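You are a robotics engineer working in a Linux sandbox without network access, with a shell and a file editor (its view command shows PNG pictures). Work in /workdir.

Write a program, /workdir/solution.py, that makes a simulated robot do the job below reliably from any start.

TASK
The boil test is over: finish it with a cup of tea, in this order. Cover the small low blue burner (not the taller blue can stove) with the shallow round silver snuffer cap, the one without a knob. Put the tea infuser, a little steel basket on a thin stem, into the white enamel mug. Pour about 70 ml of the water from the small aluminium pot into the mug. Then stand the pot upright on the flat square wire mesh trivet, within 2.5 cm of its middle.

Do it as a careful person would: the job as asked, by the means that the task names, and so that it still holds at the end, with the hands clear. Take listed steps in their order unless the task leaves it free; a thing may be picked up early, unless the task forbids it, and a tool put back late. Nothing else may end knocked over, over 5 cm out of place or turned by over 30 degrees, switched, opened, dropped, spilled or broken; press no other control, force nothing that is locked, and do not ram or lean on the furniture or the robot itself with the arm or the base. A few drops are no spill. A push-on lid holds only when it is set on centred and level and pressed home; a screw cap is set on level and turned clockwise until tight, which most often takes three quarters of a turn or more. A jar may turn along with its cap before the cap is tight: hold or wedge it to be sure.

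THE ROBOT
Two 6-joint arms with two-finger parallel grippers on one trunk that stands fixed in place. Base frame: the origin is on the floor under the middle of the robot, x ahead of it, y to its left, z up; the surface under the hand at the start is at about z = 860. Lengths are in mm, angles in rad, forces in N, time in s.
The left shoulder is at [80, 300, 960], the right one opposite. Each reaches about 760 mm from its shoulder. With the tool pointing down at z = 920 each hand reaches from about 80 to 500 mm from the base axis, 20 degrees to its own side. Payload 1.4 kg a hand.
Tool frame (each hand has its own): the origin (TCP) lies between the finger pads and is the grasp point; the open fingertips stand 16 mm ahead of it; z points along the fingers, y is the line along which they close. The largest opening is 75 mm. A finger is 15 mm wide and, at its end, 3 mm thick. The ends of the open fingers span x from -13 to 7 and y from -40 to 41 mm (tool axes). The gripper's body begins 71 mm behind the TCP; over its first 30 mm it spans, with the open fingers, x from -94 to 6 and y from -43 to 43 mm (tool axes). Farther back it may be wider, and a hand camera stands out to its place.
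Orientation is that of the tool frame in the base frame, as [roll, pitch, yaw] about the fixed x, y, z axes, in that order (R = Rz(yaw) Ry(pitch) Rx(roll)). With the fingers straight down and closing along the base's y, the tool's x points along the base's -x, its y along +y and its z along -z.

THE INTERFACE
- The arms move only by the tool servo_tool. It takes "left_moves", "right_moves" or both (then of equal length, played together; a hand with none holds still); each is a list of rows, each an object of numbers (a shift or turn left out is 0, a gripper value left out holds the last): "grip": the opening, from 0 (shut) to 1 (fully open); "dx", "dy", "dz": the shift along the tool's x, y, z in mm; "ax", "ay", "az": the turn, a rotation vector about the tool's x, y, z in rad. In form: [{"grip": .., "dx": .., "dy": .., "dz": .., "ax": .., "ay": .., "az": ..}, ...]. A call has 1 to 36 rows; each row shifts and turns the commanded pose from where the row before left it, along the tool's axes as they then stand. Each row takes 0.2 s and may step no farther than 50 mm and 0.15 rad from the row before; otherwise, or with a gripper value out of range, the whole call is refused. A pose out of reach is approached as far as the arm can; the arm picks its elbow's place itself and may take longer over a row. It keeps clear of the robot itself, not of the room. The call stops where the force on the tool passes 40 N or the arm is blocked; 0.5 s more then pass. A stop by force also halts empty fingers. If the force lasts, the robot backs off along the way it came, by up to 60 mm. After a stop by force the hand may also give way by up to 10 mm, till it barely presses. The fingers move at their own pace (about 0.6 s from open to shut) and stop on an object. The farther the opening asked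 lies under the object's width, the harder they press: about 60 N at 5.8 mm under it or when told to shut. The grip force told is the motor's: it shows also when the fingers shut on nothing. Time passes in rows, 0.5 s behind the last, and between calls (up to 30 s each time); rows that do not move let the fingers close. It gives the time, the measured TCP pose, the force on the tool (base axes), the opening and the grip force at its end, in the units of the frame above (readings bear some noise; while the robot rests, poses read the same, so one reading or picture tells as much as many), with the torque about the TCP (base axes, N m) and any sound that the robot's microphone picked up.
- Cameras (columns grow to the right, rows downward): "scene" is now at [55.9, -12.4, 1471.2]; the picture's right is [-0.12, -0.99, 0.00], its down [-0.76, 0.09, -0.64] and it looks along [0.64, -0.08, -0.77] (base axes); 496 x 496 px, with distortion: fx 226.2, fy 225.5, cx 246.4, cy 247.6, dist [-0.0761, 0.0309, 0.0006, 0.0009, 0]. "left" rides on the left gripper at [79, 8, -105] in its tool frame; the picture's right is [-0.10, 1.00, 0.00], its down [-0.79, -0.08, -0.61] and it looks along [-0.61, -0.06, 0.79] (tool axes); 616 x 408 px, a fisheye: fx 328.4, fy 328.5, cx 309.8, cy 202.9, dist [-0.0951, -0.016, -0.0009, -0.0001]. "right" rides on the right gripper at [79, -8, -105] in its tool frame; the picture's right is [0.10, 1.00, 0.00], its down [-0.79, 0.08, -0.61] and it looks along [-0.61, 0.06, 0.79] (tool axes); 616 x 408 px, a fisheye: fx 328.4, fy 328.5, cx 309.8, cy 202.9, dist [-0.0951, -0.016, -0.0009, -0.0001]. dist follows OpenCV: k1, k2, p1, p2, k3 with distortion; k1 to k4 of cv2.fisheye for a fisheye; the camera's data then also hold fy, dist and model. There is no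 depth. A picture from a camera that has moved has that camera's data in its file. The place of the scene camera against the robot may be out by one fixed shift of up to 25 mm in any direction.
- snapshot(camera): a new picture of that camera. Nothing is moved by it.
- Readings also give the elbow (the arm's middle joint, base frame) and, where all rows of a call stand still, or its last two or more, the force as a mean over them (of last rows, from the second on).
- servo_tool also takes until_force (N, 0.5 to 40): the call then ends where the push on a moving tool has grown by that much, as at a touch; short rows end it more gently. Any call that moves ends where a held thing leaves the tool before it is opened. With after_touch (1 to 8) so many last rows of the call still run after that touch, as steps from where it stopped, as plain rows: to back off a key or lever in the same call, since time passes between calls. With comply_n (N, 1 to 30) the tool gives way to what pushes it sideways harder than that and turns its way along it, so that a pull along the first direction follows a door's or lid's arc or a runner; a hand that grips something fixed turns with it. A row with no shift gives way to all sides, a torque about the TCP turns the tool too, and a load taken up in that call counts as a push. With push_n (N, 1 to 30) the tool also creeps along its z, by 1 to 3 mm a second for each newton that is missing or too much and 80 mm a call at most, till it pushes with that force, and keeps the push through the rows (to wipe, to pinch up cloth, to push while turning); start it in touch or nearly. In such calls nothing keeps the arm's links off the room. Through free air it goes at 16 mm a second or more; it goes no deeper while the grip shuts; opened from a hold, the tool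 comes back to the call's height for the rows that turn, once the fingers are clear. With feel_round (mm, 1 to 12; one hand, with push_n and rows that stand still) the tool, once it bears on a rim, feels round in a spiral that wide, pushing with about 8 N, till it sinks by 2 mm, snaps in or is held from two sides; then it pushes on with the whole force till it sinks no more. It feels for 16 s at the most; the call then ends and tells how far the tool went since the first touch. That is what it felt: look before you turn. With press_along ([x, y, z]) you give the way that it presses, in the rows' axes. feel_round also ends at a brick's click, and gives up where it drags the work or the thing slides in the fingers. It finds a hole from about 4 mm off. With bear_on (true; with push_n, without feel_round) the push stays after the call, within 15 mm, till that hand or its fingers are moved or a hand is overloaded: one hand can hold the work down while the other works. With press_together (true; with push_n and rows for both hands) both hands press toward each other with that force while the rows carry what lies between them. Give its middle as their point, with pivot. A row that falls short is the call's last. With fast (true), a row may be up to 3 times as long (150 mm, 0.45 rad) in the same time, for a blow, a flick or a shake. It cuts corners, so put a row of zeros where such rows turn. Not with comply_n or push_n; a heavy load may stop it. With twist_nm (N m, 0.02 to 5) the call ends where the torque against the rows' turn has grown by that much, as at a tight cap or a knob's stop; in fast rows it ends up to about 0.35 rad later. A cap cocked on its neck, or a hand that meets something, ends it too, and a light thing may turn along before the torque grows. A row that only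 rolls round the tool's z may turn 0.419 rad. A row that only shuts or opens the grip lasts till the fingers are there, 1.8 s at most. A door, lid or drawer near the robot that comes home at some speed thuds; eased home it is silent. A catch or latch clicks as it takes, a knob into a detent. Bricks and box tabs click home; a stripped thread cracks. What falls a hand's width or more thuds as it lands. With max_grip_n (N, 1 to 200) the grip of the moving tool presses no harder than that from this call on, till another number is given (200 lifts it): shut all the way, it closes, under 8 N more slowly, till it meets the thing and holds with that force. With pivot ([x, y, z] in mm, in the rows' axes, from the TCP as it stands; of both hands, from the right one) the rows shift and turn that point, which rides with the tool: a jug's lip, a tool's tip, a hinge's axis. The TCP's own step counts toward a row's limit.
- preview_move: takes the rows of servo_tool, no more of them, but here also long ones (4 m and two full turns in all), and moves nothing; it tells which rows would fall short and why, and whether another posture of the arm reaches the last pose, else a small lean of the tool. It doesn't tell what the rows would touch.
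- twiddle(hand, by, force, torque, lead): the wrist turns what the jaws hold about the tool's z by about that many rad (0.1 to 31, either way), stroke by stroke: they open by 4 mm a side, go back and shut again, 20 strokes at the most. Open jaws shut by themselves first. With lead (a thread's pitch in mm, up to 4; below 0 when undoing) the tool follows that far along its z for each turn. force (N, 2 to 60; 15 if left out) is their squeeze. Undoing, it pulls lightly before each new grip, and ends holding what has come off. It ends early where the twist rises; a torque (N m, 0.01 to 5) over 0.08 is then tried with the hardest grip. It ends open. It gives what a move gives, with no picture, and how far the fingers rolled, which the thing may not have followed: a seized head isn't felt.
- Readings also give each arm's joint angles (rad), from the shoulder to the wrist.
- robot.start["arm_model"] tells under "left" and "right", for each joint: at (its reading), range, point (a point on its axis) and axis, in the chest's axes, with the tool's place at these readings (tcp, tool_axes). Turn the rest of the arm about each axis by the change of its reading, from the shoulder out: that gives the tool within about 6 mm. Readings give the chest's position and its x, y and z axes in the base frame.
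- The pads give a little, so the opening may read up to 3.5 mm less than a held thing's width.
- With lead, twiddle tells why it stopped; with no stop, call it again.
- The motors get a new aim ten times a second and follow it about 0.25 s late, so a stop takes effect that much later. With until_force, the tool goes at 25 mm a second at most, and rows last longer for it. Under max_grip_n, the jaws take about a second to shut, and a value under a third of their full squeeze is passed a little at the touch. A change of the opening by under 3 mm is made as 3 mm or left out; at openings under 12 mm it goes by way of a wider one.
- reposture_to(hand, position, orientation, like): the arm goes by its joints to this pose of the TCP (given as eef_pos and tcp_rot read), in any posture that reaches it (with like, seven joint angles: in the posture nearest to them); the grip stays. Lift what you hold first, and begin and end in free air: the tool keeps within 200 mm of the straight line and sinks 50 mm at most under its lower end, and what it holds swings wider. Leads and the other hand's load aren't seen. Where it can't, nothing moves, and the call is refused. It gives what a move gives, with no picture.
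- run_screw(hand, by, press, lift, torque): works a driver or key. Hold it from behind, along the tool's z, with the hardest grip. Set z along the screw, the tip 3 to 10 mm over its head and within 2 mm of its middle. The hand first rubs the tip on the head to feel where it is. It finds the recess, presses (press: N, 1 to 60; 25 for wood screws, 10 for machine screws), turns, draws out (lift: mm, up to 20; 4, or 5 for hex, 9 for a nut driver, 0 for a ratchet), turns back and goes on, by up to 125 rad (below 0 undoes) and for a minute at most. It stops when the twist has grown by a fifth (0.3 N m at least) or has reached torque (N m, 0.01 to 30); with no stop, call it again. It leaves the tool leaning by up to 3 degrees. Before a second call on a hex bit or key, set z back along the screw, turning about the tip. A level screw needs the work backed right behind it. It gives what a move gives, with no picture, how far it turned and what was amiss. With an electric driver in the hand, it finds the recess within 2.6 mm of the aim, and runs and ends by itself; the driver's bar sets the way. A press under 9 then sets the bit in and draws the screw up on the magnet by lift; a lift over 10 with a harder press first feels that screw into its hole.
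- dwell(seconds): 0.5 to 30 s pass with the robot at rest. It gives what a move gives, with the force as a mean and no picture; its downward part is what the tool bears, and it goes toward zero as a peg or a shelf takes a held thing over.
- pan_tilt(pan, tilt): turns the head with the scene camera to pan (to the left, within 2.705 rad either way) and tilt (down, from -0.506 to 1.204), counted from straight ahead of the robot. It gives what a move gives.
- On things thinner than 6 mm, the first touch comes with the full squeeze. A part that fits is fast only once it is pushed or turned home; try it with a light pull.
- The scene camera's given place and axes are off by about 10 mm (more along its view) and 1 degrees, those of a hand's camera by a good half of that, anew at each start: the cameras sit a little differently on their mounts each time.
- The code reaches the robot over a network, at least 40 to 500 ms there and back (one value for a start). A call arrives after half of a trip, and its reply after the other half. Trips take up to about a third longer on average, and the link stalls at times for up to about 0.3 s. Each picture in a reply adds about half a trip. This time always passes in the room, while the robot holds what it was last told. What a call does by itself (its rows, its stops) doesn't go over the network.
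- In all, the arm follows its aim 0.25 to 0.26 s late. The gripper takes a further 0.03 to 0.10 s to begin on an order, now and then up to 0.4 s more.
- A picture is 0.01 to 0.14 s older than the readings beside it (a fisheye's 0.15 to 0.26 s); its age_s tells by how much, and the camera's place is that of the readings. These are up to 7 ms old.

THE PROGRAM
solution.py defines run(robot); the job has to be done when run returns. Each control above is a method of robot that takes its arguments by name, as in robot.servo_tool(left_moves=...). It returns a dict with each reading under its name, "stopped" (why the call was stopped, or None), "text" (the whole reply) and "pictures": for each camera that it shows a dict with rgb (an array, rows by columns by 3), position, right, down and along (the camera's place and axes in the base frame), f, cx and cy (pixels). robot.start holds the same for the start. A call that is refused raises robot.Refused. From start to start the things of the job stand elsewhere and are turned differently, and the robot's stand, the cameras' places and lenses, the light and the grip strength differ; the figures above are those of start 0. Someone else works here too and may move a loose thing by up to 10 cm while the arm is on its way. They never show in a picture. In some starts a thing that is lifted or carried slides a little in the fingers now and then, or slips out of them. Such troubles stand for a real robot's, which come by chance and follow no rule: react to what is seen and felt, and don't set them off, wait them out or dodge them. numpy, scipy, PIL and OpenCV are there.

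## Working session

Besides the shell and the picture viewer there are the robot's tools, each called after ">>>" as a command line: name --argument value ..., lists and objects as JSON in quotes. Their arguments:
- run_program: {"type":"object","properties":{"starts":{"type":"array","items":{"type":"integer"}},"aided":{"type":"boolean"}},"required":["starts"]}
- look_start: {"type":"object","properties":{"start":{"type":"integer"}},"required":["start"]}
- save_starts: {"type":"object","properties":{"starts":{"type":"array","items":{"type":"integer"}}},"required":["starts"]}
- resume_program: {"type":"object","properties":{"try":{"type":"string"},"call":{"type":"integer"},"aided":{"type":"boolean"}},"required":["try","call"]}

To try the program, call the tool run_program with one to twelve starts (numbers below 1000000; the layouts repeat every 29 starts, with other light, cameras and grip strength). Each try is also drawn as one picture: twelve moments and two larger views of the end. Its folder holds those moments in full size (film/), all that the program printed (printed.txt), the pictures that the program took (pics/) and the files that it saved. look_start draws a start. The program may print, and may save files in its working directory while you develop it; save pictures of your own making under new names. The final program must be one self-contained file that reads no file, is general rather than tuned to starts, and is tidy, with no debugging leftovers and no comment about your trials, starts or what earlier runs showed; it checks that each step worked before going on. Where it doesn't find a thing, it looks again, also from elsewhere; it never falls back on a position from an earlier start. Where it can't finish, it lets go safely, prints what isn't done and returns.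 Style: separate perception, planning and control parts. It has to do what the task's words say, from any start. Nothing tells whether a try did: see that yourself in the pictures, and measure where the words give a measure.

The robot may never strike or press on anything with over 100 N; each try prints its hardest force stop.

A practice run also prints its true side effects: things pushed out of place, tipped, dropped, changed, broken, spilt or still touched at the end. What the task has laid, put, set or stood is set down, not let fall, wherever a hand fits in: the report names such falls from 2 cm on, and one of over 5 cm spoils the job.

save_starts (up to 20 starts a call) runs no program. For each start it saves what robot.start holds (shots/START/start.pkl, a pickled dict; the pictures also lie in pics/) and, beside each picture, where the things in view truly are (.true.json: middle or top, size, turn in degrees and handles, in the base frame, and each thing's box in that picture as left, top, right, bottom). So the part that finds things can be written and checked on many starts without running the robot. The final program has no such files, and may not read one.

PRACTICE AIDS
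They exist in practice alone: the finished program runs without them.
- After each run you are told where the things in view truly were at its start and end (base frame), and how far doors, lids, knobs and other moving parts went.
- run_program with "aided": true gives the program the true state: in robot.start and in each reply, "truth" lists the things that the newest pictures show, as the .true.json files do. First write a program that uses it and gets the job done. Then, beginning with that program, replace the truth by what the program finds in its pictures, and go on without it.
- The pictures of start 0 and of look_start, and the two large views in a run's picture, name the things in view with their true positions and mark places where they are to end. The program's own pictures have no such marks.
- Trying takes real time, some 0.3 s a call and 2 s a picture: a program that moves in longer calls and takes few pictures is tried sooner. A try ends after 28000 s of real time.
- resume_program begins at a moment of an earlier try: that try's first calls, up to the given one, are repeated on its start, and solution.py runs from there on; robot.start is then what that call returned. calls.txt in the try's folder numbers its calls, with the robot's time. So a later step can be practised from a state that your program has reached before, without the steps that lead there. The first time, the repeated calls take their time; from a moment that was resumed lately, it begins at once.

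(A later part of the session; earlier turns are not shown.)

```bash
cd /workdir/dev; ls; cat build.sh; wc -l src/*; ./build.sh; ls -la ../solution.py
```

```text
build.sh
cam.py
ed.py
exp_base.py
exp_setup.py
flag.py
kin.py
lg.sh
lib.py
list.py
old
pud.py
resume.sh
sm.py
src
t1.py
t10.py
t11.py
t12.py
t13.py
t2.py
t3.py
t4.py
t5.py
t6.py
t7.py
t8.py
t9.py
tplan.py
view.py
w1.py
w2.py
w3.py
w4.py
x1.py
x2.py
x3.py
x4.py
x5.py
x6.py
x7.py
#!/bin/bash
cd /workdir/dev
if [ "$1" = final ]; then cat src/[1-9]*.py | grep -v '#DEV$' > ../solution.py
else cat src/1_base.py src/devtools.py src/[2-9]*.py $1 > ../solution.py; fi
python3 -m py_compile ../solution.py && wc -l ../solution.py
  112 src/1_base.py
  347 src/2_view.py
  372 src/3_things.py
  116 src/4_kin.py
  342 src/5_plan.py
  116 src/6_arm.py
  441 src/7_job.py
   62 src/devtools.py
 1908 total
1908 ../solution.py
-rw-r--r-- 1 agent agent 92846 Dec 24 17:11 ../solution.py
```

```bash
cd /workdir/dev; cat src/1_base* src/2_view*
```

```text
"""Snuff the burner, put the infuser in the mug, pour 70 ml and stand the pot on the trivet.

Lengths are in mm, angles in rad and volumes in ml; places are in the base frame unless said otherwise.
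"""
from copy import copy
from dataclasses import dataclass
from functools import lru_cache
from itertools import combinations, islice, product

import cv2
import numpy as np
from scipy.linalg import block_diag
from scipy.ndimage import gaussian_filter1d
from scipy.optimize import brentq
from scipy.signal import find_peaks
from scipy.spatial.transform import Rotation

cv2.setNumThreads(1)

BENCH_Z = 860.0
SHEET_Z = BENCH_Z + 1.5
OPENING = 75.0
UP = np.array([0.0, 0.0, 1.0])
DEG = np.pi / 180


class Trouble(Exception):
    """A step can't be done."""


class Setback(Trouble):
    """A step has gone wrong, but may be tried again."""


# ======================================================================================
# Geometry
# ======================================================================================

def unit(v):
    return v / np.linalg.norm(v, axis=-1, keepdims=True)


def turn(vector):
    return Rotation.from_rotvec(vector).as_matrix()


def turn_vector(matrix):
    return Rotation.from_matrix(matrix).as_rotvec()


def heading(angle):
    return np.stack([np.cos(angle), np.sin(angle), np.zeros(np.shape(angle))], -1)


def bearing(v):
    return np.arctan2(v[..., 1], v[..., 0])


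def wrap(angle):
    return (angle + np.pi) % (2 * np.pi) - np.pi


def apart(a, b):
    """Distance as seen from above."""
    return np.linalg.norm((a - b)[..., :2], axis=-1)


def lattice(*axes):
    return np.stack(np.meshgrid(*axes, indexing="ij"), -1).reshape(-1, len(axes))


def level_grid(xs, ys, z):
    return lattice(xs, ys, [z]).reshape(len(xs), len(ys), 3)


def on_bench(places):
    """Whether places lie in the part of the bench that the hands can work in."""
    return (places[..., 0] > 280) & (places[..., 0] < 850) & (np.abs(places[..., 1]) < 460)


@dataclass(frozen=True)
class Pose:
    pos: np.ndarray
    R: np.ndarray

    @property
    def z(self):
        return self.R[:, 2]

    def __matmul__(self, other):
        return Pose(self.pos + self.R @ other.pos, self.R @ other.R)

    def __sub__(self, other):
        """The shift and turn, in base axes, that lead from the other pose to this one."""
        return np.r_[self.pos - other.pos, turn_vector(self.R @ other.R.T)]

    def __add__(self, step):
        return Pose(self.pos + step[:3], turn(step[3:]) @ self.R)

    def shifted(self, shift):
        return Pose(self.pos + shift, self.R)

    def levelled(self, height):
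        return Pose(np.r_[self.pos[:2], height], turn(UP * bearing(self.R[:, 0])))

    def inverse(self):
        return Pose(-self.R.T @ self.pos, self.R.T)

    def apply(self, points):
        return np.asarray(points) @ self.R.T + self.pos


# ======================================================================================
# Perception: cameras and their true poses
# ======================================================================================

def blur(image, sigma):
    return cv2.GaussianBlur(image, (0, 0), sigma)


def sample(image, pixels):
    """Interpolated values of an image at any array of pixel places; zero outside."""
    flat = np.clip(pixels, -9, 9999).reshape(-1, 2).astype(np.float32)
    rows = np.pad(flat, ((0, -len(flat) % 512), (0, 0))).reshape(-1, 512, 2)
    values = cv2.remap(image, rows, None, cv2.INTER_LINEAR).reshape((-1,) + image.shape[2:])
    return values[:len(flat)].reshape(pixels.shape[:-1] + image.shape[2:])


def flanks(line, reach):
    """The pixels to the left and to the right of each piece of a line of pixels."""
    middle = (line[..., 1:, :] + line[..., :-1, :]) / 2
    normal = reach * unit(np.diff(line, axis=-2) + 1e-9)[..., ::-1] * [-1, 1]
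    return middle - normal, middle + normal


def across(image, line, reach):
    left, right = flanks(line, reach)
    return sample(image, right) - sample(image, left)


def climb(score, start, steps, rounds=5):
    """Coarse-to-fine search near a start for the parameters that score best."""
    best, steps = np.array(start, float), np.array(steps, float)
    moves = lattice(*[[0, -1, 1] if step else [0] for step in steps])
    for _ in range(rounds):
        for _ in range(12):
            values = score(best + moves * steps)
            best = best + moves[values.argmax()] * steps
            if values.argmax() == 0:
                break
        steps /= 2
    return best, values.max()


@dataclass(eq=False)
class Photo:
    rgb: np.ndarray
    wood: np.ndarray = None  # the colour that the bench's wood has in it


class View:
    """A picture with its lens, the pose read for its camera and the best known true pose."""

    def __init__(self, camera, picture):
        self.camera = camera
        self.photo = Photo(picture["rgb"])
        self.focal = np.array([picture["f"], picture.get("fy", picture["f"])])
        self.centre = np.array([picture["cx"], picture["cy"]])
        self.dist = np.array(picture.get("dist", np.zeros(5)), float)
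        self.fisheye = picture.get("model") == "fisheye"
        axes = np.column_stack([picture[k] for k in ("right", "down", "along")])
        self.pose = self.read = Pose(np.array(picture["position"], float), turn(turn_vector(axes)))
        self.error_basis = np.eye(6)
        self.clear = self.field()

    @property
    def rgb(self):
        return self.photo.rgb.astype(np.float32)

    @property
    def cues(self):
        return recent_cues(self.photo)

    def field(self):
        """Which pixels the lens fills."""
        field = np.pad(np.ones(np.subtract(self.rgb.shape[:2], 4), np.float32), 2)
        if self.fisheye:
            rows, cols = np.indices(field.shape)
            field[np.hypot(cols - self.centre[0], rows - self.centre[1]) > 0.92 * self.focal[0]] = 0
        return field

    def whole(self):
        view = copy(self)
        view.clear = self.field()
        return view

    def project(self, points):
        x, y, z = np.moveaxis((points - self.pose.pos) @ self.pose.R, -1, 0)
        k = self.dist
        if self.fisheye:
            r = np.hypot(x, y) + 1e-9
            t = np.minimum(np.arctan2(r, z), 1.4)
            gain = t * np.polyval([k[3], k[2], k[1], k[0], 1], t * t) / r
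            a, b = x * gain, y * gain
        else:
            z = np.maximum(z, 1.0)
            x, y = x / z, y / z
            r2 = x * x + y * y
            gain = np.polyval([k[4], k[1], k[0], 1], r2)
            a = x * gain + 2 * k[2] * x * y + k[3] * (r2 + 2 * x * x)
            b = y * gain + k[2] * (r2 + 2 * y * y) + 2 * k[3] * x * y
        return np.stack([a, b], -1) * self.focal + self.centre

    def edge_width(self, places):
        """The blur, in pixels, that suits the edges of things at these places."""
        pixels_per_mm = self.focal[0] / np.linalg.norm(places - self.pose.pos, axis=-1)
        return np.array([0.8, 1.5, 2.5])[np.digitize(pixels_per_mm, [0.7, 1.4])]

    def without(self, *polygons, margin=3):
        """The same view with these parts out of sight."""
        hidden = np.zeros(self.clear.shape, np.uint8)
        for polygon in polygons:
            cv2.fillPoly(hidden, [np.clip(polygon, -3000, 3000).astype(np.int32)], 1)
        view = copy(self)
        view.clear = self.clear * (cv2.dilate(hidden, np.ones((2 * margin + 1,) * 2, np.uint8)) == 0)
        return view


FINGER_OUTLINE = np.array([
    [-54, 3, -38], [-38.5, 1.3, -22.5], [-22.5, 0.1, -6.5], [-10, -0.7, 6], [-3.5, -0.6, 12.5], [2, 0.9, 18],
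    [5.7, 1.7, 14.7], [6.3, 3, 10.7], [6.3, 5.2, -1.5], [6.3, 8, -15], [6.3, 17, -37], [6.3, 23, -50],
    [6.3, 24, -75], [-80, 3, -75]])
PALM_OUTLINE = np.array([[6, -62, -70], [-70, -45, -50], [-70, 0, -45], [-70, 45, -50], [6, 62, -70],
                         [6, 62, -130], [6, -62, -130]])


def finger_outlines(gap):
    """The fingers' outlines as the hand's camera sees them, in tool axes."""
    return [(FINGER_OUTLINE + [0, gap / 2, 0]) * [1, side, 1] for side in (-1, 1)]


def find_mount(view, tool, gap):
    """How well the fingers' outline is found, and the camera's true pose in tool axes that it gives."""
    red = blur(view.rgb[..., 0], 1.0) + 10
    knots = np.arange(1, 10.01, 0.25)
    lines = [tool.apply(np.column_stack([np.interp(knots, range(len(outline)), c) for c in outline.T]))
             for outline in finger_outlines(gap)]
    lines = np.array([lines[0], lines[1][::-1]])

    def rise(shifts, image, reach):
        return across(image, view.project(lines + (shifts @ view.pose.R.T)[:, None, None]), reach)

    sideways = np.arange(-20, 21, 1.25)
    shifts = lattice(sideways, sideways, np.arange(-20, 21, 4))
    rough = np.tanh(rise(shifts, np.log(red), 3) / 0.3).mean((1, 2))
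    shift, _ = climb(lambda s: rise(s, red, 1.2).mean((1, 2)), shifts[rough.argmax()], [0.6, 0.6, 2])
    return rough.max(), tool.inverse() @ view.pose.shifted(-view.pose.R @ shift)


class Overhead:
    """A view of the bench top redrawn as seen from straight above."""

    CELL = 1.5
    GRID = level_grid(np.arange(280, 940, CELL), np.arange(-520, 520, CELL), BENCH_Z)

    def __init__(self, view):
        self.view, self.pose = view, view.pose
        pixels = view.project(self.GRID)
        rgb = sample(view.rgb, pixels) + 8
        distance = np.linalg.norm(self.GRID - view.pose.pos, axis=-1)
        steep = max(view.pose.pos[2] - BENCH_Z, 1) / distance
        self.grain = (distance / view.focal[0] / np.sqrt(steep) / self.CELL).astype(np.float32)
        usable = (sample(view.clear, pixels) > 0.99) & (steep > 0.22) & (self.grain < 4)
        self.usable = usable.astype(np.float32)
        self.light = np.log(rgb.mean(-1))
        smooth = blur(rgb, 1.5)
        redness = np.log(smooth[..., 0] / smooth[..., 1])
        wood = usable & (redness > 0.12) & (redness < 0.6)
        sheet = usable & (redness <= 0.12) & (self.light > (np.median(self.light[wood]) if wood.any() else 0) + 0.1)
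        self.flat, self.sheet = wood | sheet, sheet

    def texture(self, sigma):
        def mean(s):
            return blur(self.light * self.usable, s) / (blur(self.usable, s) + 1e-6)
        return np.tanh((mean(sigma) - mean(6)) / 0.08) * self.usable

    def outdated(self):
        return np.abs((self.view.pose - self.pose) * [1, 1, 1, 300, 300, 300]).max() > 0.7

    def shared_detail(self, other):
        return (self.usable * other.usable / (self.grain ** 2 + other.grain ** 2 + 3)).sum()


def patch_offset(patch, window):
    """Where a patch lies from the middle of a window, and how sharply that is known; None if it isn't there."""
    score = cv2.matchTemplate(window, patch, cv2.TM_CCOEFF_NORMED)
    _, best, _, (v, u) = cv2.minMaxLoc(score)
    if best < 0.6 or min(u, v) == 0 or max(u, v) == len(score) - 1:
        return None
    s = score[u - 1:u + 2, v - 1:v + 2].astype(float)
    cross = (s[0, 2] + s[2, 0] - s[0, 0] - s[2, 2]) / 4
    curve = np.array([[2 * best - s[0, 1] - s[2, 1], cross], [cross, 2 * best - s[1, 0] - s[1, 2]]])
    if np.linalg.det(curve) < 1e-5:
        return None
    step = np.linalg.solve(curve, [(s[2, 1] - s[0, 1]) / 2, (s[1, 2] - s[1, 0]) / 2])
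    return np.array([u, v]) - len(score) // 2 + np.clip(step, -1, 1), np.linalg.cholesky(curve * 12 / (1.04 - best)).T


class Ties:
    """The rays along which two views see the same bits of the bench's texture."""

    PATCH = 14

    def __init__(self, top_a, top_b, search):
        self.a, self.b = top_a.view, top_b.view
        n, edge = self.PATCH, self.PATCH + search
        both, flat, sheet = (cv2.blur(image.astype(np.float32), (2 * n + 1,) * 2)
                             for image in (top_a.usable * top_b.usable, top_a.flat, top_a.sheet))
        good = np.pad(((both > 0.97) & (flat > 0.8))[edge:-edge, edge:-edge], edge)
        places = np.argwhere(good[::n, ::n]) * n
        self.tried, self.count = len(places), 0
        if self.tried < 8:
            return
        coarser = np.median(top_b.grain[good]) ** 2 - np.median(top_a.grain[good]) ** 2
        image_a = top_a.texture(np.sqrt(0.6 + 0.6 * max(coarser, 0)))
        image_b = top_b.texture(np.sqrt(0.6 + 0.6 * max(-coarser, 0)))
        found = []
        for i, j in places:
            hit = patch_offset(image_a[i - n:i + n + 1, j - n:j + n + 1],
                               image_b[i - edge:i + edge + 1, j - edge:j + edge + 1])
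            if hit:
                found.append((Overhead.GRID[i, j], [*hit[0], 0], hit[1], min(1, 1.5 * sheet[i, j])))
        if len(found) < 8:
            return
        here, offset, sharp, on_sheet = map(np.array, zip(*found))
        reach = here + offset * Overhead.CELL - top_b.pose.pos
        onto_bench = np.eye(3)[:2] - reach[:, :2, None] / reach[:, 2, None, None] * UP
        self.gain = sharp @ onto_bench @ top_b.pose.R * np.linalg.norm(reach, axis=1)[:, None, None] / Overhead.CELL
        self.rays = unit(here - top_a.pose.pos) @ top_a.pose.R
        self.z = BENCH_Z + (SHEET_Z - BENCH_Z) * on_sheet
        self.count = len(found)

    def misfit(self):
        """The residuals, and their derivatives by the shift and turn of either camera."""
        a, b = self.a.pose, self.b.pose
        rays = self.rays @ a.R.T
        out = rays * ((self.z - a.pos[2]) / np.minimum(rays[:, 2], -0.02))[:, None]
        back = a.pos + out - b.pos
        length = np.linalg.norm(back, axis=1)[:, None, None]
        gain = self.gain @ b.R.T / length
        error = gain @ back[:, :, None]
        gain = gain - error * back[:, None] / length ** 2
        slide = gain @ (np.eye(3) - out[:, :, None] / out[:, 2, None, None] * UP)
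        by_a = np.concatenate([slide, np.cross(out[:, None], slide)], 2)
        by_b = -np.concatenate([gain, np.cross(back[:, None], gain)], 2)
        return error[..., 0], by_a, by_b


class BenchMap:
    """Finds true camera poses from the bench's texture, and learns from them how the read poses err.

    Each camera's error is linear in a few unknowns, whose spreads are given.
    """

    UNEXPLAINED = np.diag([0.9] * 3 + [0.22 * DEG] * 3) ** 2
    TIE_WORTH = 0.1
    MOSTLY_BARE = lattice(np.arange(330, 561, 10), np.arange(-400, 401, 10), [BENCH_Z])

    def __init__(self, spreads):
        self.spreads = spreads
        self.belief = {camera: (np.zeros(len(s)), np.diag(s ** 2)) for camera, s in spreads.items()}
        self.tops, self.ties, self.wood = [], [], {}

    def balance(self, view):
        """Tells the view the colour that the bench's wood had in that camera's first view."""
        if view.camera not in self.wood:
            pixels = view.project(self.MOSTLY_BARE)
            self.wood[view.camera] = np.median(sample(view.rgb, pixels)[sample(view.clear, pixels) > 0.99], axis=0)
        view.photo.wood = self.wood[view.camera]
        return view

    def error(self, camera, basis):
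        return basis @ self.belief[camera][0]

    def adjust(self, views, expected, covariance, all_ties, softness):
        """Moves the views' cameras to where the ties and the expected poses agree best."""
        index = {view: slice(6 * i, 6 * i + 6) for i, view in enumerate(views)}
        prior = np.linalg.inv(covariance)
        for soft in softness:
            H, g = prior.copy(), prior @ np.concatenate([v.pose - e for v, e in zip(views, expected)])
            for ties in all_ties:
                error, by_a, by_b = ties.misfit()
                weight = self.TIE_WORTH ** 0.5 / (1 + (error ** 2).sum(1) / soft ** 2)
                parts = [(index[view], (J * weight[:, None, None]).reshape(-1, 6))
                         for view, J in ((ties.a, by_a), (ties.b, by_b)) if view in index]
                for rows, J in parts:
                    g[rows] += J.T @ (error * weight[:, None]).ravel()
                    for cols, K in parts:
                        H[rows, cols] += J.T @ K
            for view, step in zip(views, -np.linalg.solve(H, g).reshape(-1, 6)):
                view.pose += step

    @staticmethod
    def consensus(all_ties, covariance):
        """The step of the camera that most ties vote for."""
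        error, J, _ = (np.concatenate(part) for part in zip(*(ties.misfit() for ties in all_ties)))
        prior = np.linalg.inv(covariance)
        picks = np.random.default_rng(0).integers(len(error), size=(600, 3))
        A, b = J[picks].reshape(-1, 6, 6), error[picks].reshape(-1, 6, 1)
        At = A.transpose(0, 2, 1)
        steps = -np.linalg.solve(At @ A + 16 * prior, At @ b)[..., 0]
        left = error + np.einsum("nij,kj->kni", J, steps)
        votes = np.exp(-(left ** 2).sum(-1) / 72).sum(1) - 0.3 * (steps @ prior * steps).sum(1)
        return steps[votes.argmax()]

    def expect(self, view):
        """Sets the view's pose by what is known of its camera's error, and gives that pose's covariance."""
        view.pose = view.read + self.error(view.camera, view.error_basis)
        return view.error_basis @ self.belief[view.camera][1] @ view.error_basis.T + self.UNEXPLAINED

    def locate(self, view):
        """Corrects the view's pose by the bench's texture and learns from it; tells whether that worked."""
        covariance = self.expect(view)
        expected = view.pose
        stages = [(34, 3, [10, 8, 6, 4, 3]), (9, 3, [10, 7, 5, 3, 3]), (3, 5, [2.5] * 5)]
        unsure = np.diag(covariance)[3:].max() > (0.8 * DEG) ** 2
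        for search, partners, softness in stages[0 if unsure else 1:]:
            top = Overhead(view)
            tried = [Ties(top, other, search) for other in sorted(self.tops, key=top.shared_detail)[-partners:]]
            found = [ties for ties in tried if ties.count]
            if not found:
                break
            if search > 10:
                view.pose += self.consensus(found, covariance)
            self.adjust([view], [expected], 4 * covariance, found, softness)
        agreeing = sum((np.linalg.norm(ties.misfit()[0], axis=1) < 2.5).sum() for ties in found)
        off = view.pose - expected
        view.info = (agreeing, sum(t.tried for t in tried), (off / [1, 1, 1, DEG, DEG, DEG]).round(1), round(off @ np.linalg.solve(covariance, off)))  #DEV
        if agreeing < max(60, 0.2 * sum(ties.tried for ties in tried)) or off @ np.linalg.solve(covariance, off) > 150:
            view.pose = expected
            return False
        self.add(view, found)
        return True

    def add(self, view, ties=()):
        self.ties += ties
        views = sorted([top.view for top in self.tops] + [view], key=lambda v: v.camera)
        groups = {v.camera: [w for w in views if w.camera == v.camera] for v in views}
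        bases = {camera: np.vstack([v.error_basis for v in group]) for camera, group in groups.items()}
        blocks = {camera: (B * self.spreads[camera] ** 2) @ B.T + np.kron(np.eye(len(B) // 6), self.UNEXPLAINED)
                  for camera, B in bases.items()}
        self.adjust(views, [v.read for v in views], block_diag(*blocks.values()), self.ties, [4, 3, 2.5, 2.5])
        for camera, B in bases.items():
            prior = np.diag(self.spreads[camera] ** 2)
            gain = prior @ B.T @ np.linalg.inv(blocks[camera])
            self.belief[camera] = gain @ np.concatenate([v.pose - v.read for v in groups[camera]]), prior - gain @ B @ prior
        self.tops = [Overhead(top.view) if top.outdated() else top for top in self.tops] + [Overhead(view)]
```

```bash
cd /workdir/dev; cat src/3_things*
```

```text
# ======================================================================================
# Perception: the things of the job
# ======================================================================================

def ramp(value, zero, one):
    return np.clip((value - zero) / (one - zero), 0, 1)


def thin_dips(image):
    return cv2.morphologyEx(image, cv2.MORPH_BLACKHAT, np.ones((7, 7), np.uint8))


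class Cues:
    """Colour classes and edge directions of a picture; the bench's wood is the reference for light and colour."""

    WOOD = np.array([1.26, 0.91, 0.83], np.float32)

    def __init__(self, photo):
        self.rgb = (photo.rgb.astype(np.float32) + 4) / (photo.wood + 4) * self.WOOD
        r, g, b = np.moveaxis(blur(self.rgb, 0.7) + 0.05, -1, 0)
        light, redness = (r + g + b) / 3 - 0.05, np.log(r / g)
        grey = ramp(redness, 0.24, 0.12) * ramp(np.abs(np.log(b / g)), 0.35, 0.2)
        blue = ramp(np.log(b / np.maximum(r, g)), 0.15, 0.4)
        white = grey * ramp(light, 0.85, 1.15)
        self.classes = dict(
            blue=blue, grey=grey, dark=ramp(light, 0.8, 0.5), lit=ramp(light, 0.45, 0.75),
            metal=grey * ramp(light, 0.4, 0.7), dull=ramp(light, 1.1, 0.8) * (1 - blue),
            line=ramp(np.log(blur(r, 3) / r), 0.02, 0.15) * ramp(np.log(b / g), -0.03, 0.06),
            wire=np.tanh((thin_dips(redness) + thin_dips(np.log(r)) * ramp(blur(white, 5), 0.5, 0.8)) / 0.15))
        self.fields = {}

    def edges(self, sigma):
        """The colour gradient's doubled angle as a vector, with its square as the third channel."""
        if sigma not in self.fields:
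            gy, gx = np.gradient(np.log(blur(self.rgb, sigma) + 0.15), axis=(0, 1))
            gx, gy = (sigma * (2 * g - g.mean(-1, keepdims=True)) for g in (gx, gy))
            self.fields[sigma] = np.stack([gx * gx - gy * gy, 2 * gx * gy, gx * gx + gy * gy], -1).mean(-2)
        return self.fields[sigma]


@lru_cache(maxsize=10)
def recent_cues(photo):
    return Cues(photo)


def arc(radius, height, first=-180, last=180, pieces=24):
    """Points (radius, angle, height) round a thing's axis; angle 0 faces the camera, 90 degrees is its outline."""
    return np.column_stack(np.broadcast_arrays(radius, np.linspace(first, last, pieces + 1) * DEG, height))


def sides(radii, low, high, pieces=4):
    heights = np.linspace(low, high, pieces + 1)
    return [np.column_stack(np.broadcast_arrays(radii, angle * DEG, heights)) for angle in (-90, 90)]


def loop(radius, reach, low, high):
    """The middle line (radius, height) of a handle."""
    angles = np.linspace(12, 168, 11) * DEG
    return np.column_stack([radius + reach * np.sin(angles), (low + high + (high - low) * np.cos(angles)) / 2]).tolist()


def facing(points, view, feet, axes):
    """Where such points lie for each supposed foot and axis of the thing; seen from below, a rim's outline is its near side."""
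    axes = np.broadcast_to(axes, feet.shape)
    eye_height = ((view.pose.pos - feet) * axes).sum(-1, keepdims=True)
    toward = view.pose.pos - feet - axes * eye_height
    distance = np.linalg.norm(toward, axis=-1, keepdims=True) + 1e-6
    radius, angle, height = points.T
    angle = angle - np.sin(angle) * np.arcsin(np.minimum(radius / distance, 0.8))
    near = radius * np.cos(angle)
    local = np.stack(np.broadcast_arrays(np.where(height > eye_height, abs(near), near), radius * np.sin(angle), height), -1)
    return feet[:, None] + local @ np.stack([toward / distance, np.cross(axes, toward / distance), axes], 1)


def edges_along(view, lines, sigma, power=1.0):
    """For each piece of the lines: how well an edge of the view runs along it, and whether it is in sight."""
    pixels = view.project(lines)
    middle = (pixels[:, 1:] + pixels[:, :-1]) / 2
    dx, dy = np.moveaxis(unit(np.diff(pixels, axis=1) + 1e-9), -1, 0)
    c, s, energy = np.moveaxis(sample(view.cues.edges(sigma), middle), -1, 0)
    return (c * (dy * dy - dx * dx) - 2 * s * dx * dy) / (energy + 0.012 ** 2) ** power, sample(view.clear, middle)


@dataclass(frozen=True, eq=False)
class Shape:
    """A round thing. Its pose is that of its foot, with z along its axis and x toward its handle."""

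    name: str
    floor: float    # the height of what it stands on at first
    body: list      # cylinders (radius, from height, to height)
    lines: list     # the edges that it shows
    colours: list   # colour classes, each with the points that have it
    handle: list = ()  # its handle's middle line (radius, height)

    @property
    def radius(self):
        return self.body[0][0]

    @property
    def height(self):
        return self.body[-1][2]

    def outlines(self, view, pose):
        for radius, low, high in self.body:
            rings = facing(np.vstack([arc(radius, low), arc(radius, high)]), view, pose.pos[None], pose.z)
            yield cv2.convexHull(view.project(rings[0]).astype(np.float32))[:, 0]

    def in_sight(self, view, pose):
        return self.edge_fit(view, pose.pos[None], pose.z)[1][0]

    def colour_fit(self, view, feet, axes):
        fit = 1.0
        for name, points in self.colours:
            pixels = view.project(facing(points, view, feet, axes))
            seen = sample(view.clear, pixels)
            share = ((sample(view.cues.classes[name], pixels) * seen).sum(1) + 0.3) / (seen.sum(1) + 0.6)
            fit = fit * (0.1 + 0.9 * share)
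        return fit ** 0.5

    def edge_fit(self, view, feet, axes, sigma=1.0, power=1.0):
        parts = [edges_along(view, facing(line, view, feet, axes), sigma, power) for line in self.lines]
        along, seen = (np.hstack(part) for part in zip(*parts))
        return (along * seen).mean(1) / np.maximum(seen.mean(1), 0.75), seen.mean(1)

    def fit(self, views, feet, axes=UP):
        """The fit of each supposed foot and axis, over the views that show it."""
        axes = np.broadcast_to(axes, feet.shape)
        corners = np.vstack([*sides(self.radius, 0, self.height, 1), [0, 0, self.height / 2]])
        total, weight = np.zeros(len(feet)), np.zeros(len(feet))
        for view in views:
            sight = sample(view.clear, view.project(facing(corners, view, feet, axes))).mean(1) > 0.55
            if not sight.any():
                continue
            colour = np.zeros(len(feet))
            colour[sight] = self.colour_fit(view, feet[sight], axes[sight])
            sigmas = view.edge_width(feet)
            for sigma in np.unique(sigmas[colour > 0.35]):
                some = (colour > 0.35) & (sigmas == sigma)
                total[some] += colour[some] * self.edge_fit(view, feet[some], axes[some], float(sigma))[0]
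            weight += sight
        return total / np.maximum(weight, np.sqrt(len(views)))

    def find(self, views, centre, reach):
        """The fit and pose of the best standing place within reach of a centre."""
        span = np.arange(-reach, reach + 1, 3.5)
        feet = centre + lattice(span, span, [0])
        feet = feet[on_bench(feet)]
        foot, fit = climb(lambda f: self.fit(views, f), feet[self.fit(views, feet).argmax()], [2, 2, 0], 3)
        return fit, Pose(foot, np.eye(3))

    def pinpoint(self, view, pose, hinge=None):
        """The fit and pose that one close view gives near a supposed pose.

        A thing in the hand can't have moved along the hinge, the line between the pads, but may have tipped about it.
        """
        middle = pose.apply(UP * self.height / 2)
        ray = unit(middle - view.pose.pos)
        side = unit(np.cross(ray, pose.z)) if hinge is None else hinge
        basis = np.array([side, np.cross(side, ray), ray])
        spacing = np.array([1, 1, 3, 0 if hinge is None else 3 * DEG])
        counts = (10, 10, 2, 0) if hinge is None else (2, 16, 5, 9)

        def placed(steps):
            axes = Rotation.from_rotvec(steps[:, 3:] * side).apply(pose.z)
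            return middle + steps[:, :3] @ basis - axes * self.height / 2, axes

        def score(steps, sigma=0.8):
            surprise = np.linalg.norm(steps / [12, 12, 12, 12 * DEG], axis=1) ** 2
            trust = 1 - 0.15 * surprise / (1 + surprise) - 0.05 * (steps[:, 3] != 0)
            return self.edge_fit(view, *placed(steps), sigma, 0.65)[0] * trust

        grid = lattice(*(np.arange(-n, n + 1) for n in counts)) * spacing
        starts = [np.zeros(4), *grid[score(grid, 1.5).argsort()[-6:]]]
        best, _ = max((climb(score, start, spacing / 2, 3) for start in starts), key=lambda one: one[1])
        feet, axes = placed(best[None])
        fit = self.edge_fit(view, feet, axes, 1.5)[0] * (self.colour_fit(view, feet, axes) if hinge is None else 0.85)
        return fit[0], Pose(feet[0], turn(best[3] * side) @ pose.R)

    def with_handle(self, views, pose):
        """The pose turned to where the views show the handle, or to where they can't see it."""
        bearings = np.arange(-180, 180, 3) * DEG
        radius, height = np.transpose(self.handle)
        lines = pose.pos + heading(bearings)[:, None] * radius[:, None] + height[:, None] * UP
        evidence = np.zeros(len(bearings))
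        for view in views:
            along, seen = edges_along(view, lines, float(view.edge_width(pose.pos)))
            beside = edges_along(view.without(*self.outlines(view, pose), margin=1), lines, 1.0)[1]
            in_front = heading(bearings) @ (view.pose.pos - pose.pos) > 1.5 * self.radius
            evidence += ((along - 0.15) * np.where(in_front[:, None], seen, beside)).mean(1)
        self.__dict__['ev'] = evidence  #DEV
        return Pose(pose.pos, turn(UP * bearings[gaussian_filter1d(evidence, 1.5, mode="wrap").argmax()]))


class Mesh:
    """The trivet, a flat square of crossed wires."""

    name, floor, radius, height = "trivet", BENCH_Z, 40.0, 2.0
    body = handle = ()
    WIRES = np.linspace(-38, 38, 7)
    CELL = 1.5

    def outlines(self, view, pose):
        return []

    def in_sight(self, view, pose):
        return sample(view.clear, view.project(pose.apply(lattice(self.WIRES, self.WIRES, [1])))).mean()

    def pattern(self, yaw):
        span = np.arange(-60, 61, self.CELL)
        local = (level_grid(span, span, 0) @ turn(UP * yaw))[..., :2]
        off_wire = np.abs(local[..., None] - self.WIRES).min((-1, -2))
        wires = (np.exp(-(off_wire / 1.5) ** 2) * (np.abs(local).max(-1) < 40)).astype(np.float32)
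        return wires - blur(wires, 4)

    def find(self, views, centre, reach):
        span = np.arange(-reach - 60, reach + 61, self.CELL)
        grid = level_grid(centre[0] + span, centre[1] + span, BENCH_Z + 1)
        total, weight = np.zeros((2, len(span), len(span)), np.float32)
        for view in views:
            pixels = view.project(grid)
            seen = sample(view.clear, pixels) * on_bench(grid) * (300 / np.linalg.norm(grid - view.pose.pos, axis=-1)) ** 4
            total += sample(view.cues.classes["wire"], pixels) * seen
            weight += seen
        wires, seen = total / (weight + 1e-6), (weight > 1e-3).astype(np.float32)
        wires = (wires - blur(wires, 4) / (blur(seen, 4) + 1e-6)) * seen
        spread = np.sqrt(cv2.boxFilter(wires ** 2 + 0.03 ** 2, -1, (65, 65), normalize=False))[40:-40, 40:-40]
        found = []
        for yaw in np.arange(0, 90, 2.5) * DEG:
            pattern = self.pattern(yaw)
            shown = cv2.matchTemplate(seen + 0.1, pattern ** 2, cv2.TM_CCORR)
            fits = cv2.matchTemplate(wires, pattern, cv2.TM_CCORR) / spread / np.sqrt(shown)
            _, fit, _, (j, i) = cv2.minMaxLoc(fits)
            found.append((fit, Pose(grid[i + 40, j + 40] - UP, turn(UP * yaw))))
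        return max(found, key=lambda one: one[0])


CAP = Shape("snuffer cap", SHEET_Z, [(32.3, 0, 19)],
            [arc(31.3, 19, 95, 265, 12), arc(30.3, 19, -85, 85, 10), arc(31.8, 0, -85, 85, 12), *sides(32.3, 2, 16, 5)],
            [("metal", np.vstack([arc(r, 18, pieces=6)[1:] for r in (10, 24)]))])
BURNER = Shape("burner", SHEET_Z, [(24.5, 0, 22)],
               [arc(24.2, 17.5, 95, 265, 10), arc(24.2, 16.5, -85, 85, 10), arc(24.1, 0.8, -85, 85, 10), *sides(24.2, 2, 16, 10)],
               [("blue", np.vstack([arc(24.2, z, -60, 60, 4) for z in (6, 11)])), ("dull", arc(19.5, 18.5, pieces=10)[1:]),
                ("lit", np.vstack([arc(34, 0, -90, 90, 4), arc(32, 22, 100, 260, 6)]))])
POT = Shape("pot", SHEET_Z, [(34, 0, 20), (33, 20, 58.7)],
            [arc(32.6, 58.5, 95, 265, 12), arc(31.3, 58.2, -90, 90, 10), arc(31, 54.7, -80, 80, 6),
             arc(33.3, 0.3, -85, 85, 14), *sides(np.linspace(33.9, 30.7, 8), 5, 50, 7)],
            [("metal", arc(32, 58, pieces=12)[1:]), ("grey", arc(29, 52, 120, 240, 6)), ("dull", arc(29, 50, 120, 240, 6))],
            loop(31.5, 18, 16, 43.5))
MUG = Shape("mug", BENCH_Z, [(43, 0, 80)],
            [arc(43, 78.5), arc(39.5, 78.5), arc(39.5, 1.5, -85, 85, 12), *sides(40.6, 8, 72, 6)],
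            [("grey", arc(33, 78.5, 60, 300, 8)), ("line", arc(41.4, 78.5, pieces=16)[1:])],
            loop(41, 32, 24, 78))
STEM = Shape("infuser's stem", BENCH_Z, [(2, 32, 83), (5, 83, 105)],
             [*sides(4.8, 85, 103, 4), arc(3.8, 104.8, 120, 240, 2), arc(4.4, 83.2, -60, 60, 2), *sides(1.8, 50, 80, 4)],
             [("dark", sides(0, 88, 101, 3)[0]), ("grey", sides(0, 88, 101, 3)[0]), ("lit", np.vstack(sides(11, 60, 100, 3)))])
INFUSER = Shape("infuser", BENCH_Z, [(14.5, 0, 32), *STEM.body],
                [arc(14.5, 31.5, pieces=12), arc(13.8, 0.5, -80, 80, 5), *sides(14, 3, 28, 3), *STEM.lines],
                [("metal", arc(9, 33, -130, 130, 6)), *STEM.colours])
TRIVET = Mesh()


class Water:
    """The water in the pot, whose bore narrows from the floor to the neck."""

    FLOOR, LIP = 1.5, np.array([31.5, 58.3])
    HEAD = 7.5  # how high the water stands over the lip in a brisk pour

    @staticmethod
    def bore(height):
        return np.interp(height, [5, 52], [33.0, 29.8])

    @classmethod
    def below(cls, level, tilt=0.0):
        """The volume under a surface that stands this high over the pot's foot."""
        heights = np.arange(cls.FLOOR + 0.025, cls.LIP[1], 0.05)
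        bore = cls.bore(heights)
        dry = np.clip((heights * np.cos(tilt) - level) / (bore * np.sin(tilt) + 1e-9), -1, 1)
        return (bore ** 2 * (np.arccos(dry) - dry * np.sqrt(1 - dry ** 2))).sum() * 0.05 / 1000

    @classmethod
    def kept(cls, tilt, head):
        """The most that the pot holds at a tilt."""
        return cls.below(cls.LIP @ [-np.sin(tilt), np.cos(tilt)] + head, tilt)

    @classmethod
    def tilt_keeping(cls, volume, head=HEAD):
        ends = 0, 95 * DEG
        volume = np.clip(volume, cls.kept(ends[1], head), cls.kept(ends[0], head))
        return brentq(lambda tilt: cls.kept(tilt, head) - volume, *ends)

    @classmethod
    def measure(cls, view, pose):
        """The volume that the water's edge on the pot's far wall gives, or None; edges below it are seen through the water."""
        heights = np.arange(cls.FLOOR, 46, 0.25)
        wall = np.vstack([facing(arc(cls.bore(h), h, 110, 250, 40), view, pose.pos[None], UP) for h in heights])
        rays = view.pose.pos - wall
        at_rim = wall + rays * (cls.LIP[1] - heights)[:, None, None] / rays[..., 2:]
        pixels = view.project(wall)
        seen = sample(view.clear, pixels) * (apart(at_rim, pose.pos) < cls.LIP[0] - 3.5)
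        light = sample(np.log(view.cues.rgb.mean(-1)), pixels)
        both = seen[:-8] * seen[8:]
        step = (np.tanh((light[:-8] - light[8:]) / 0.15) * both).sum(1) / (both.sum(1) + 5)
        view.prof = heights[4:-4], step  #DEV
        edges = find_peaks(step, height=max(0.31, 0.55 * step.max()), prominence=0.1)[0]
        return cls.below(heights[4 + edges[-1]]) if len(edges) else None


class World:
    """Where the things were last seen."""

    FAINT, SEEN, SURE = 0.22, 0.3, 0.45

    def __init__(self):
        self.at, self.joined, self.doubtful = {}, {}, set()

    def join(self, inner, outer):
        """From now on the inner thing goes wherever the outer one is seen."""
        self.joined[inner] = outer

    def loose(self):
        return [shape for shape in self.at if shape not in self.joined]

    def move(self, shape, pose):
        for inner, outer in self.joined.items():
            if outer is shape:
                self.at[inner] = self.at[inner].shifted((pose.pos - self.at[shape].pos) * [1, 1, 0])
        self.at[shape] = pose

    def in_sight(self, shape, view):
        return shape.in_sight(self.unhidden(view, shape), self.at[shape])

    def unhidden(self, view, shape):
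        """The view without what stands in front of the thing."""
        def distance(one):
            return np.linalg.norm(self.at[one].apply(UP * one.height) - view.pose.pos)

        nearer = [other for other in self.at if distance(other) < distance(shape)]
        return view.without(*(outline for other in nearer for outline in other.outlines(view, self.at[other])), margin=1)

    def search(self, shape, views):
        """Looks for the thing all over the bench."""
        fit, pose = shape.find(views, np.array([560, 0, shape.floor]), 460)
        print(f"  search {shape.name} {fit:.2f}", pose.pos)  #DEV
        if fit > self.FAINT:
            self.move(shape, shape.with_handle(views, pose) if shape.handle else pose)
        return fit > self.FAINT

    def track(self, shape, view, sight=0.6):
        """Looks for the thing at its place, and round about if it should show there but doesn't; tells if it shows."""
        last = self.at[shape]
        centre = last.pos
        view = self.unhidden(view, shape)
        if shape.in_sight(view, last) < sight:
            return False
        fit, pose = shape.find([view], centre, 14)
        note = f"{fit:.2f}"  #DEV
        if fit < self.SURE:
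            other_fit, other = shape.find([view], centre, 126)
            note += f" sight {shape.in_sight(view, last):.1f} wide {other_fit:.2f}"  #DEV
            if other_fit > max(self.SURE, 1.6 * fit) and shape.in_sight(view, other) > sight + 0.1:
                fit, pose = other_fit, other
        DEV.tracks.append(f"{shape.name[:3]} {note} {(pose.pos - centre)[:2].round().astype(int)}")  #DEV
        shift, ray = pose.pos - centre, unit(view.pose.pos - centre)
        moved = np.linalg.norm(np.cross(shift, ray)) > 10 or np.linalg.norm(shift) > 25
        from_above = ray[2] > 0.45 and apart(view.pose.pos, centre) < 300
        if fit < self.SEEN or moved:
            self.doubtful.add(shape)
        if fit > self.SEEN and (moved and fit > self.SURE or from_above):
            self.move(shape, Pose(pose.pos, pose.R if shape is TRIVET else last.R))
        return fit > self.SEEN
```

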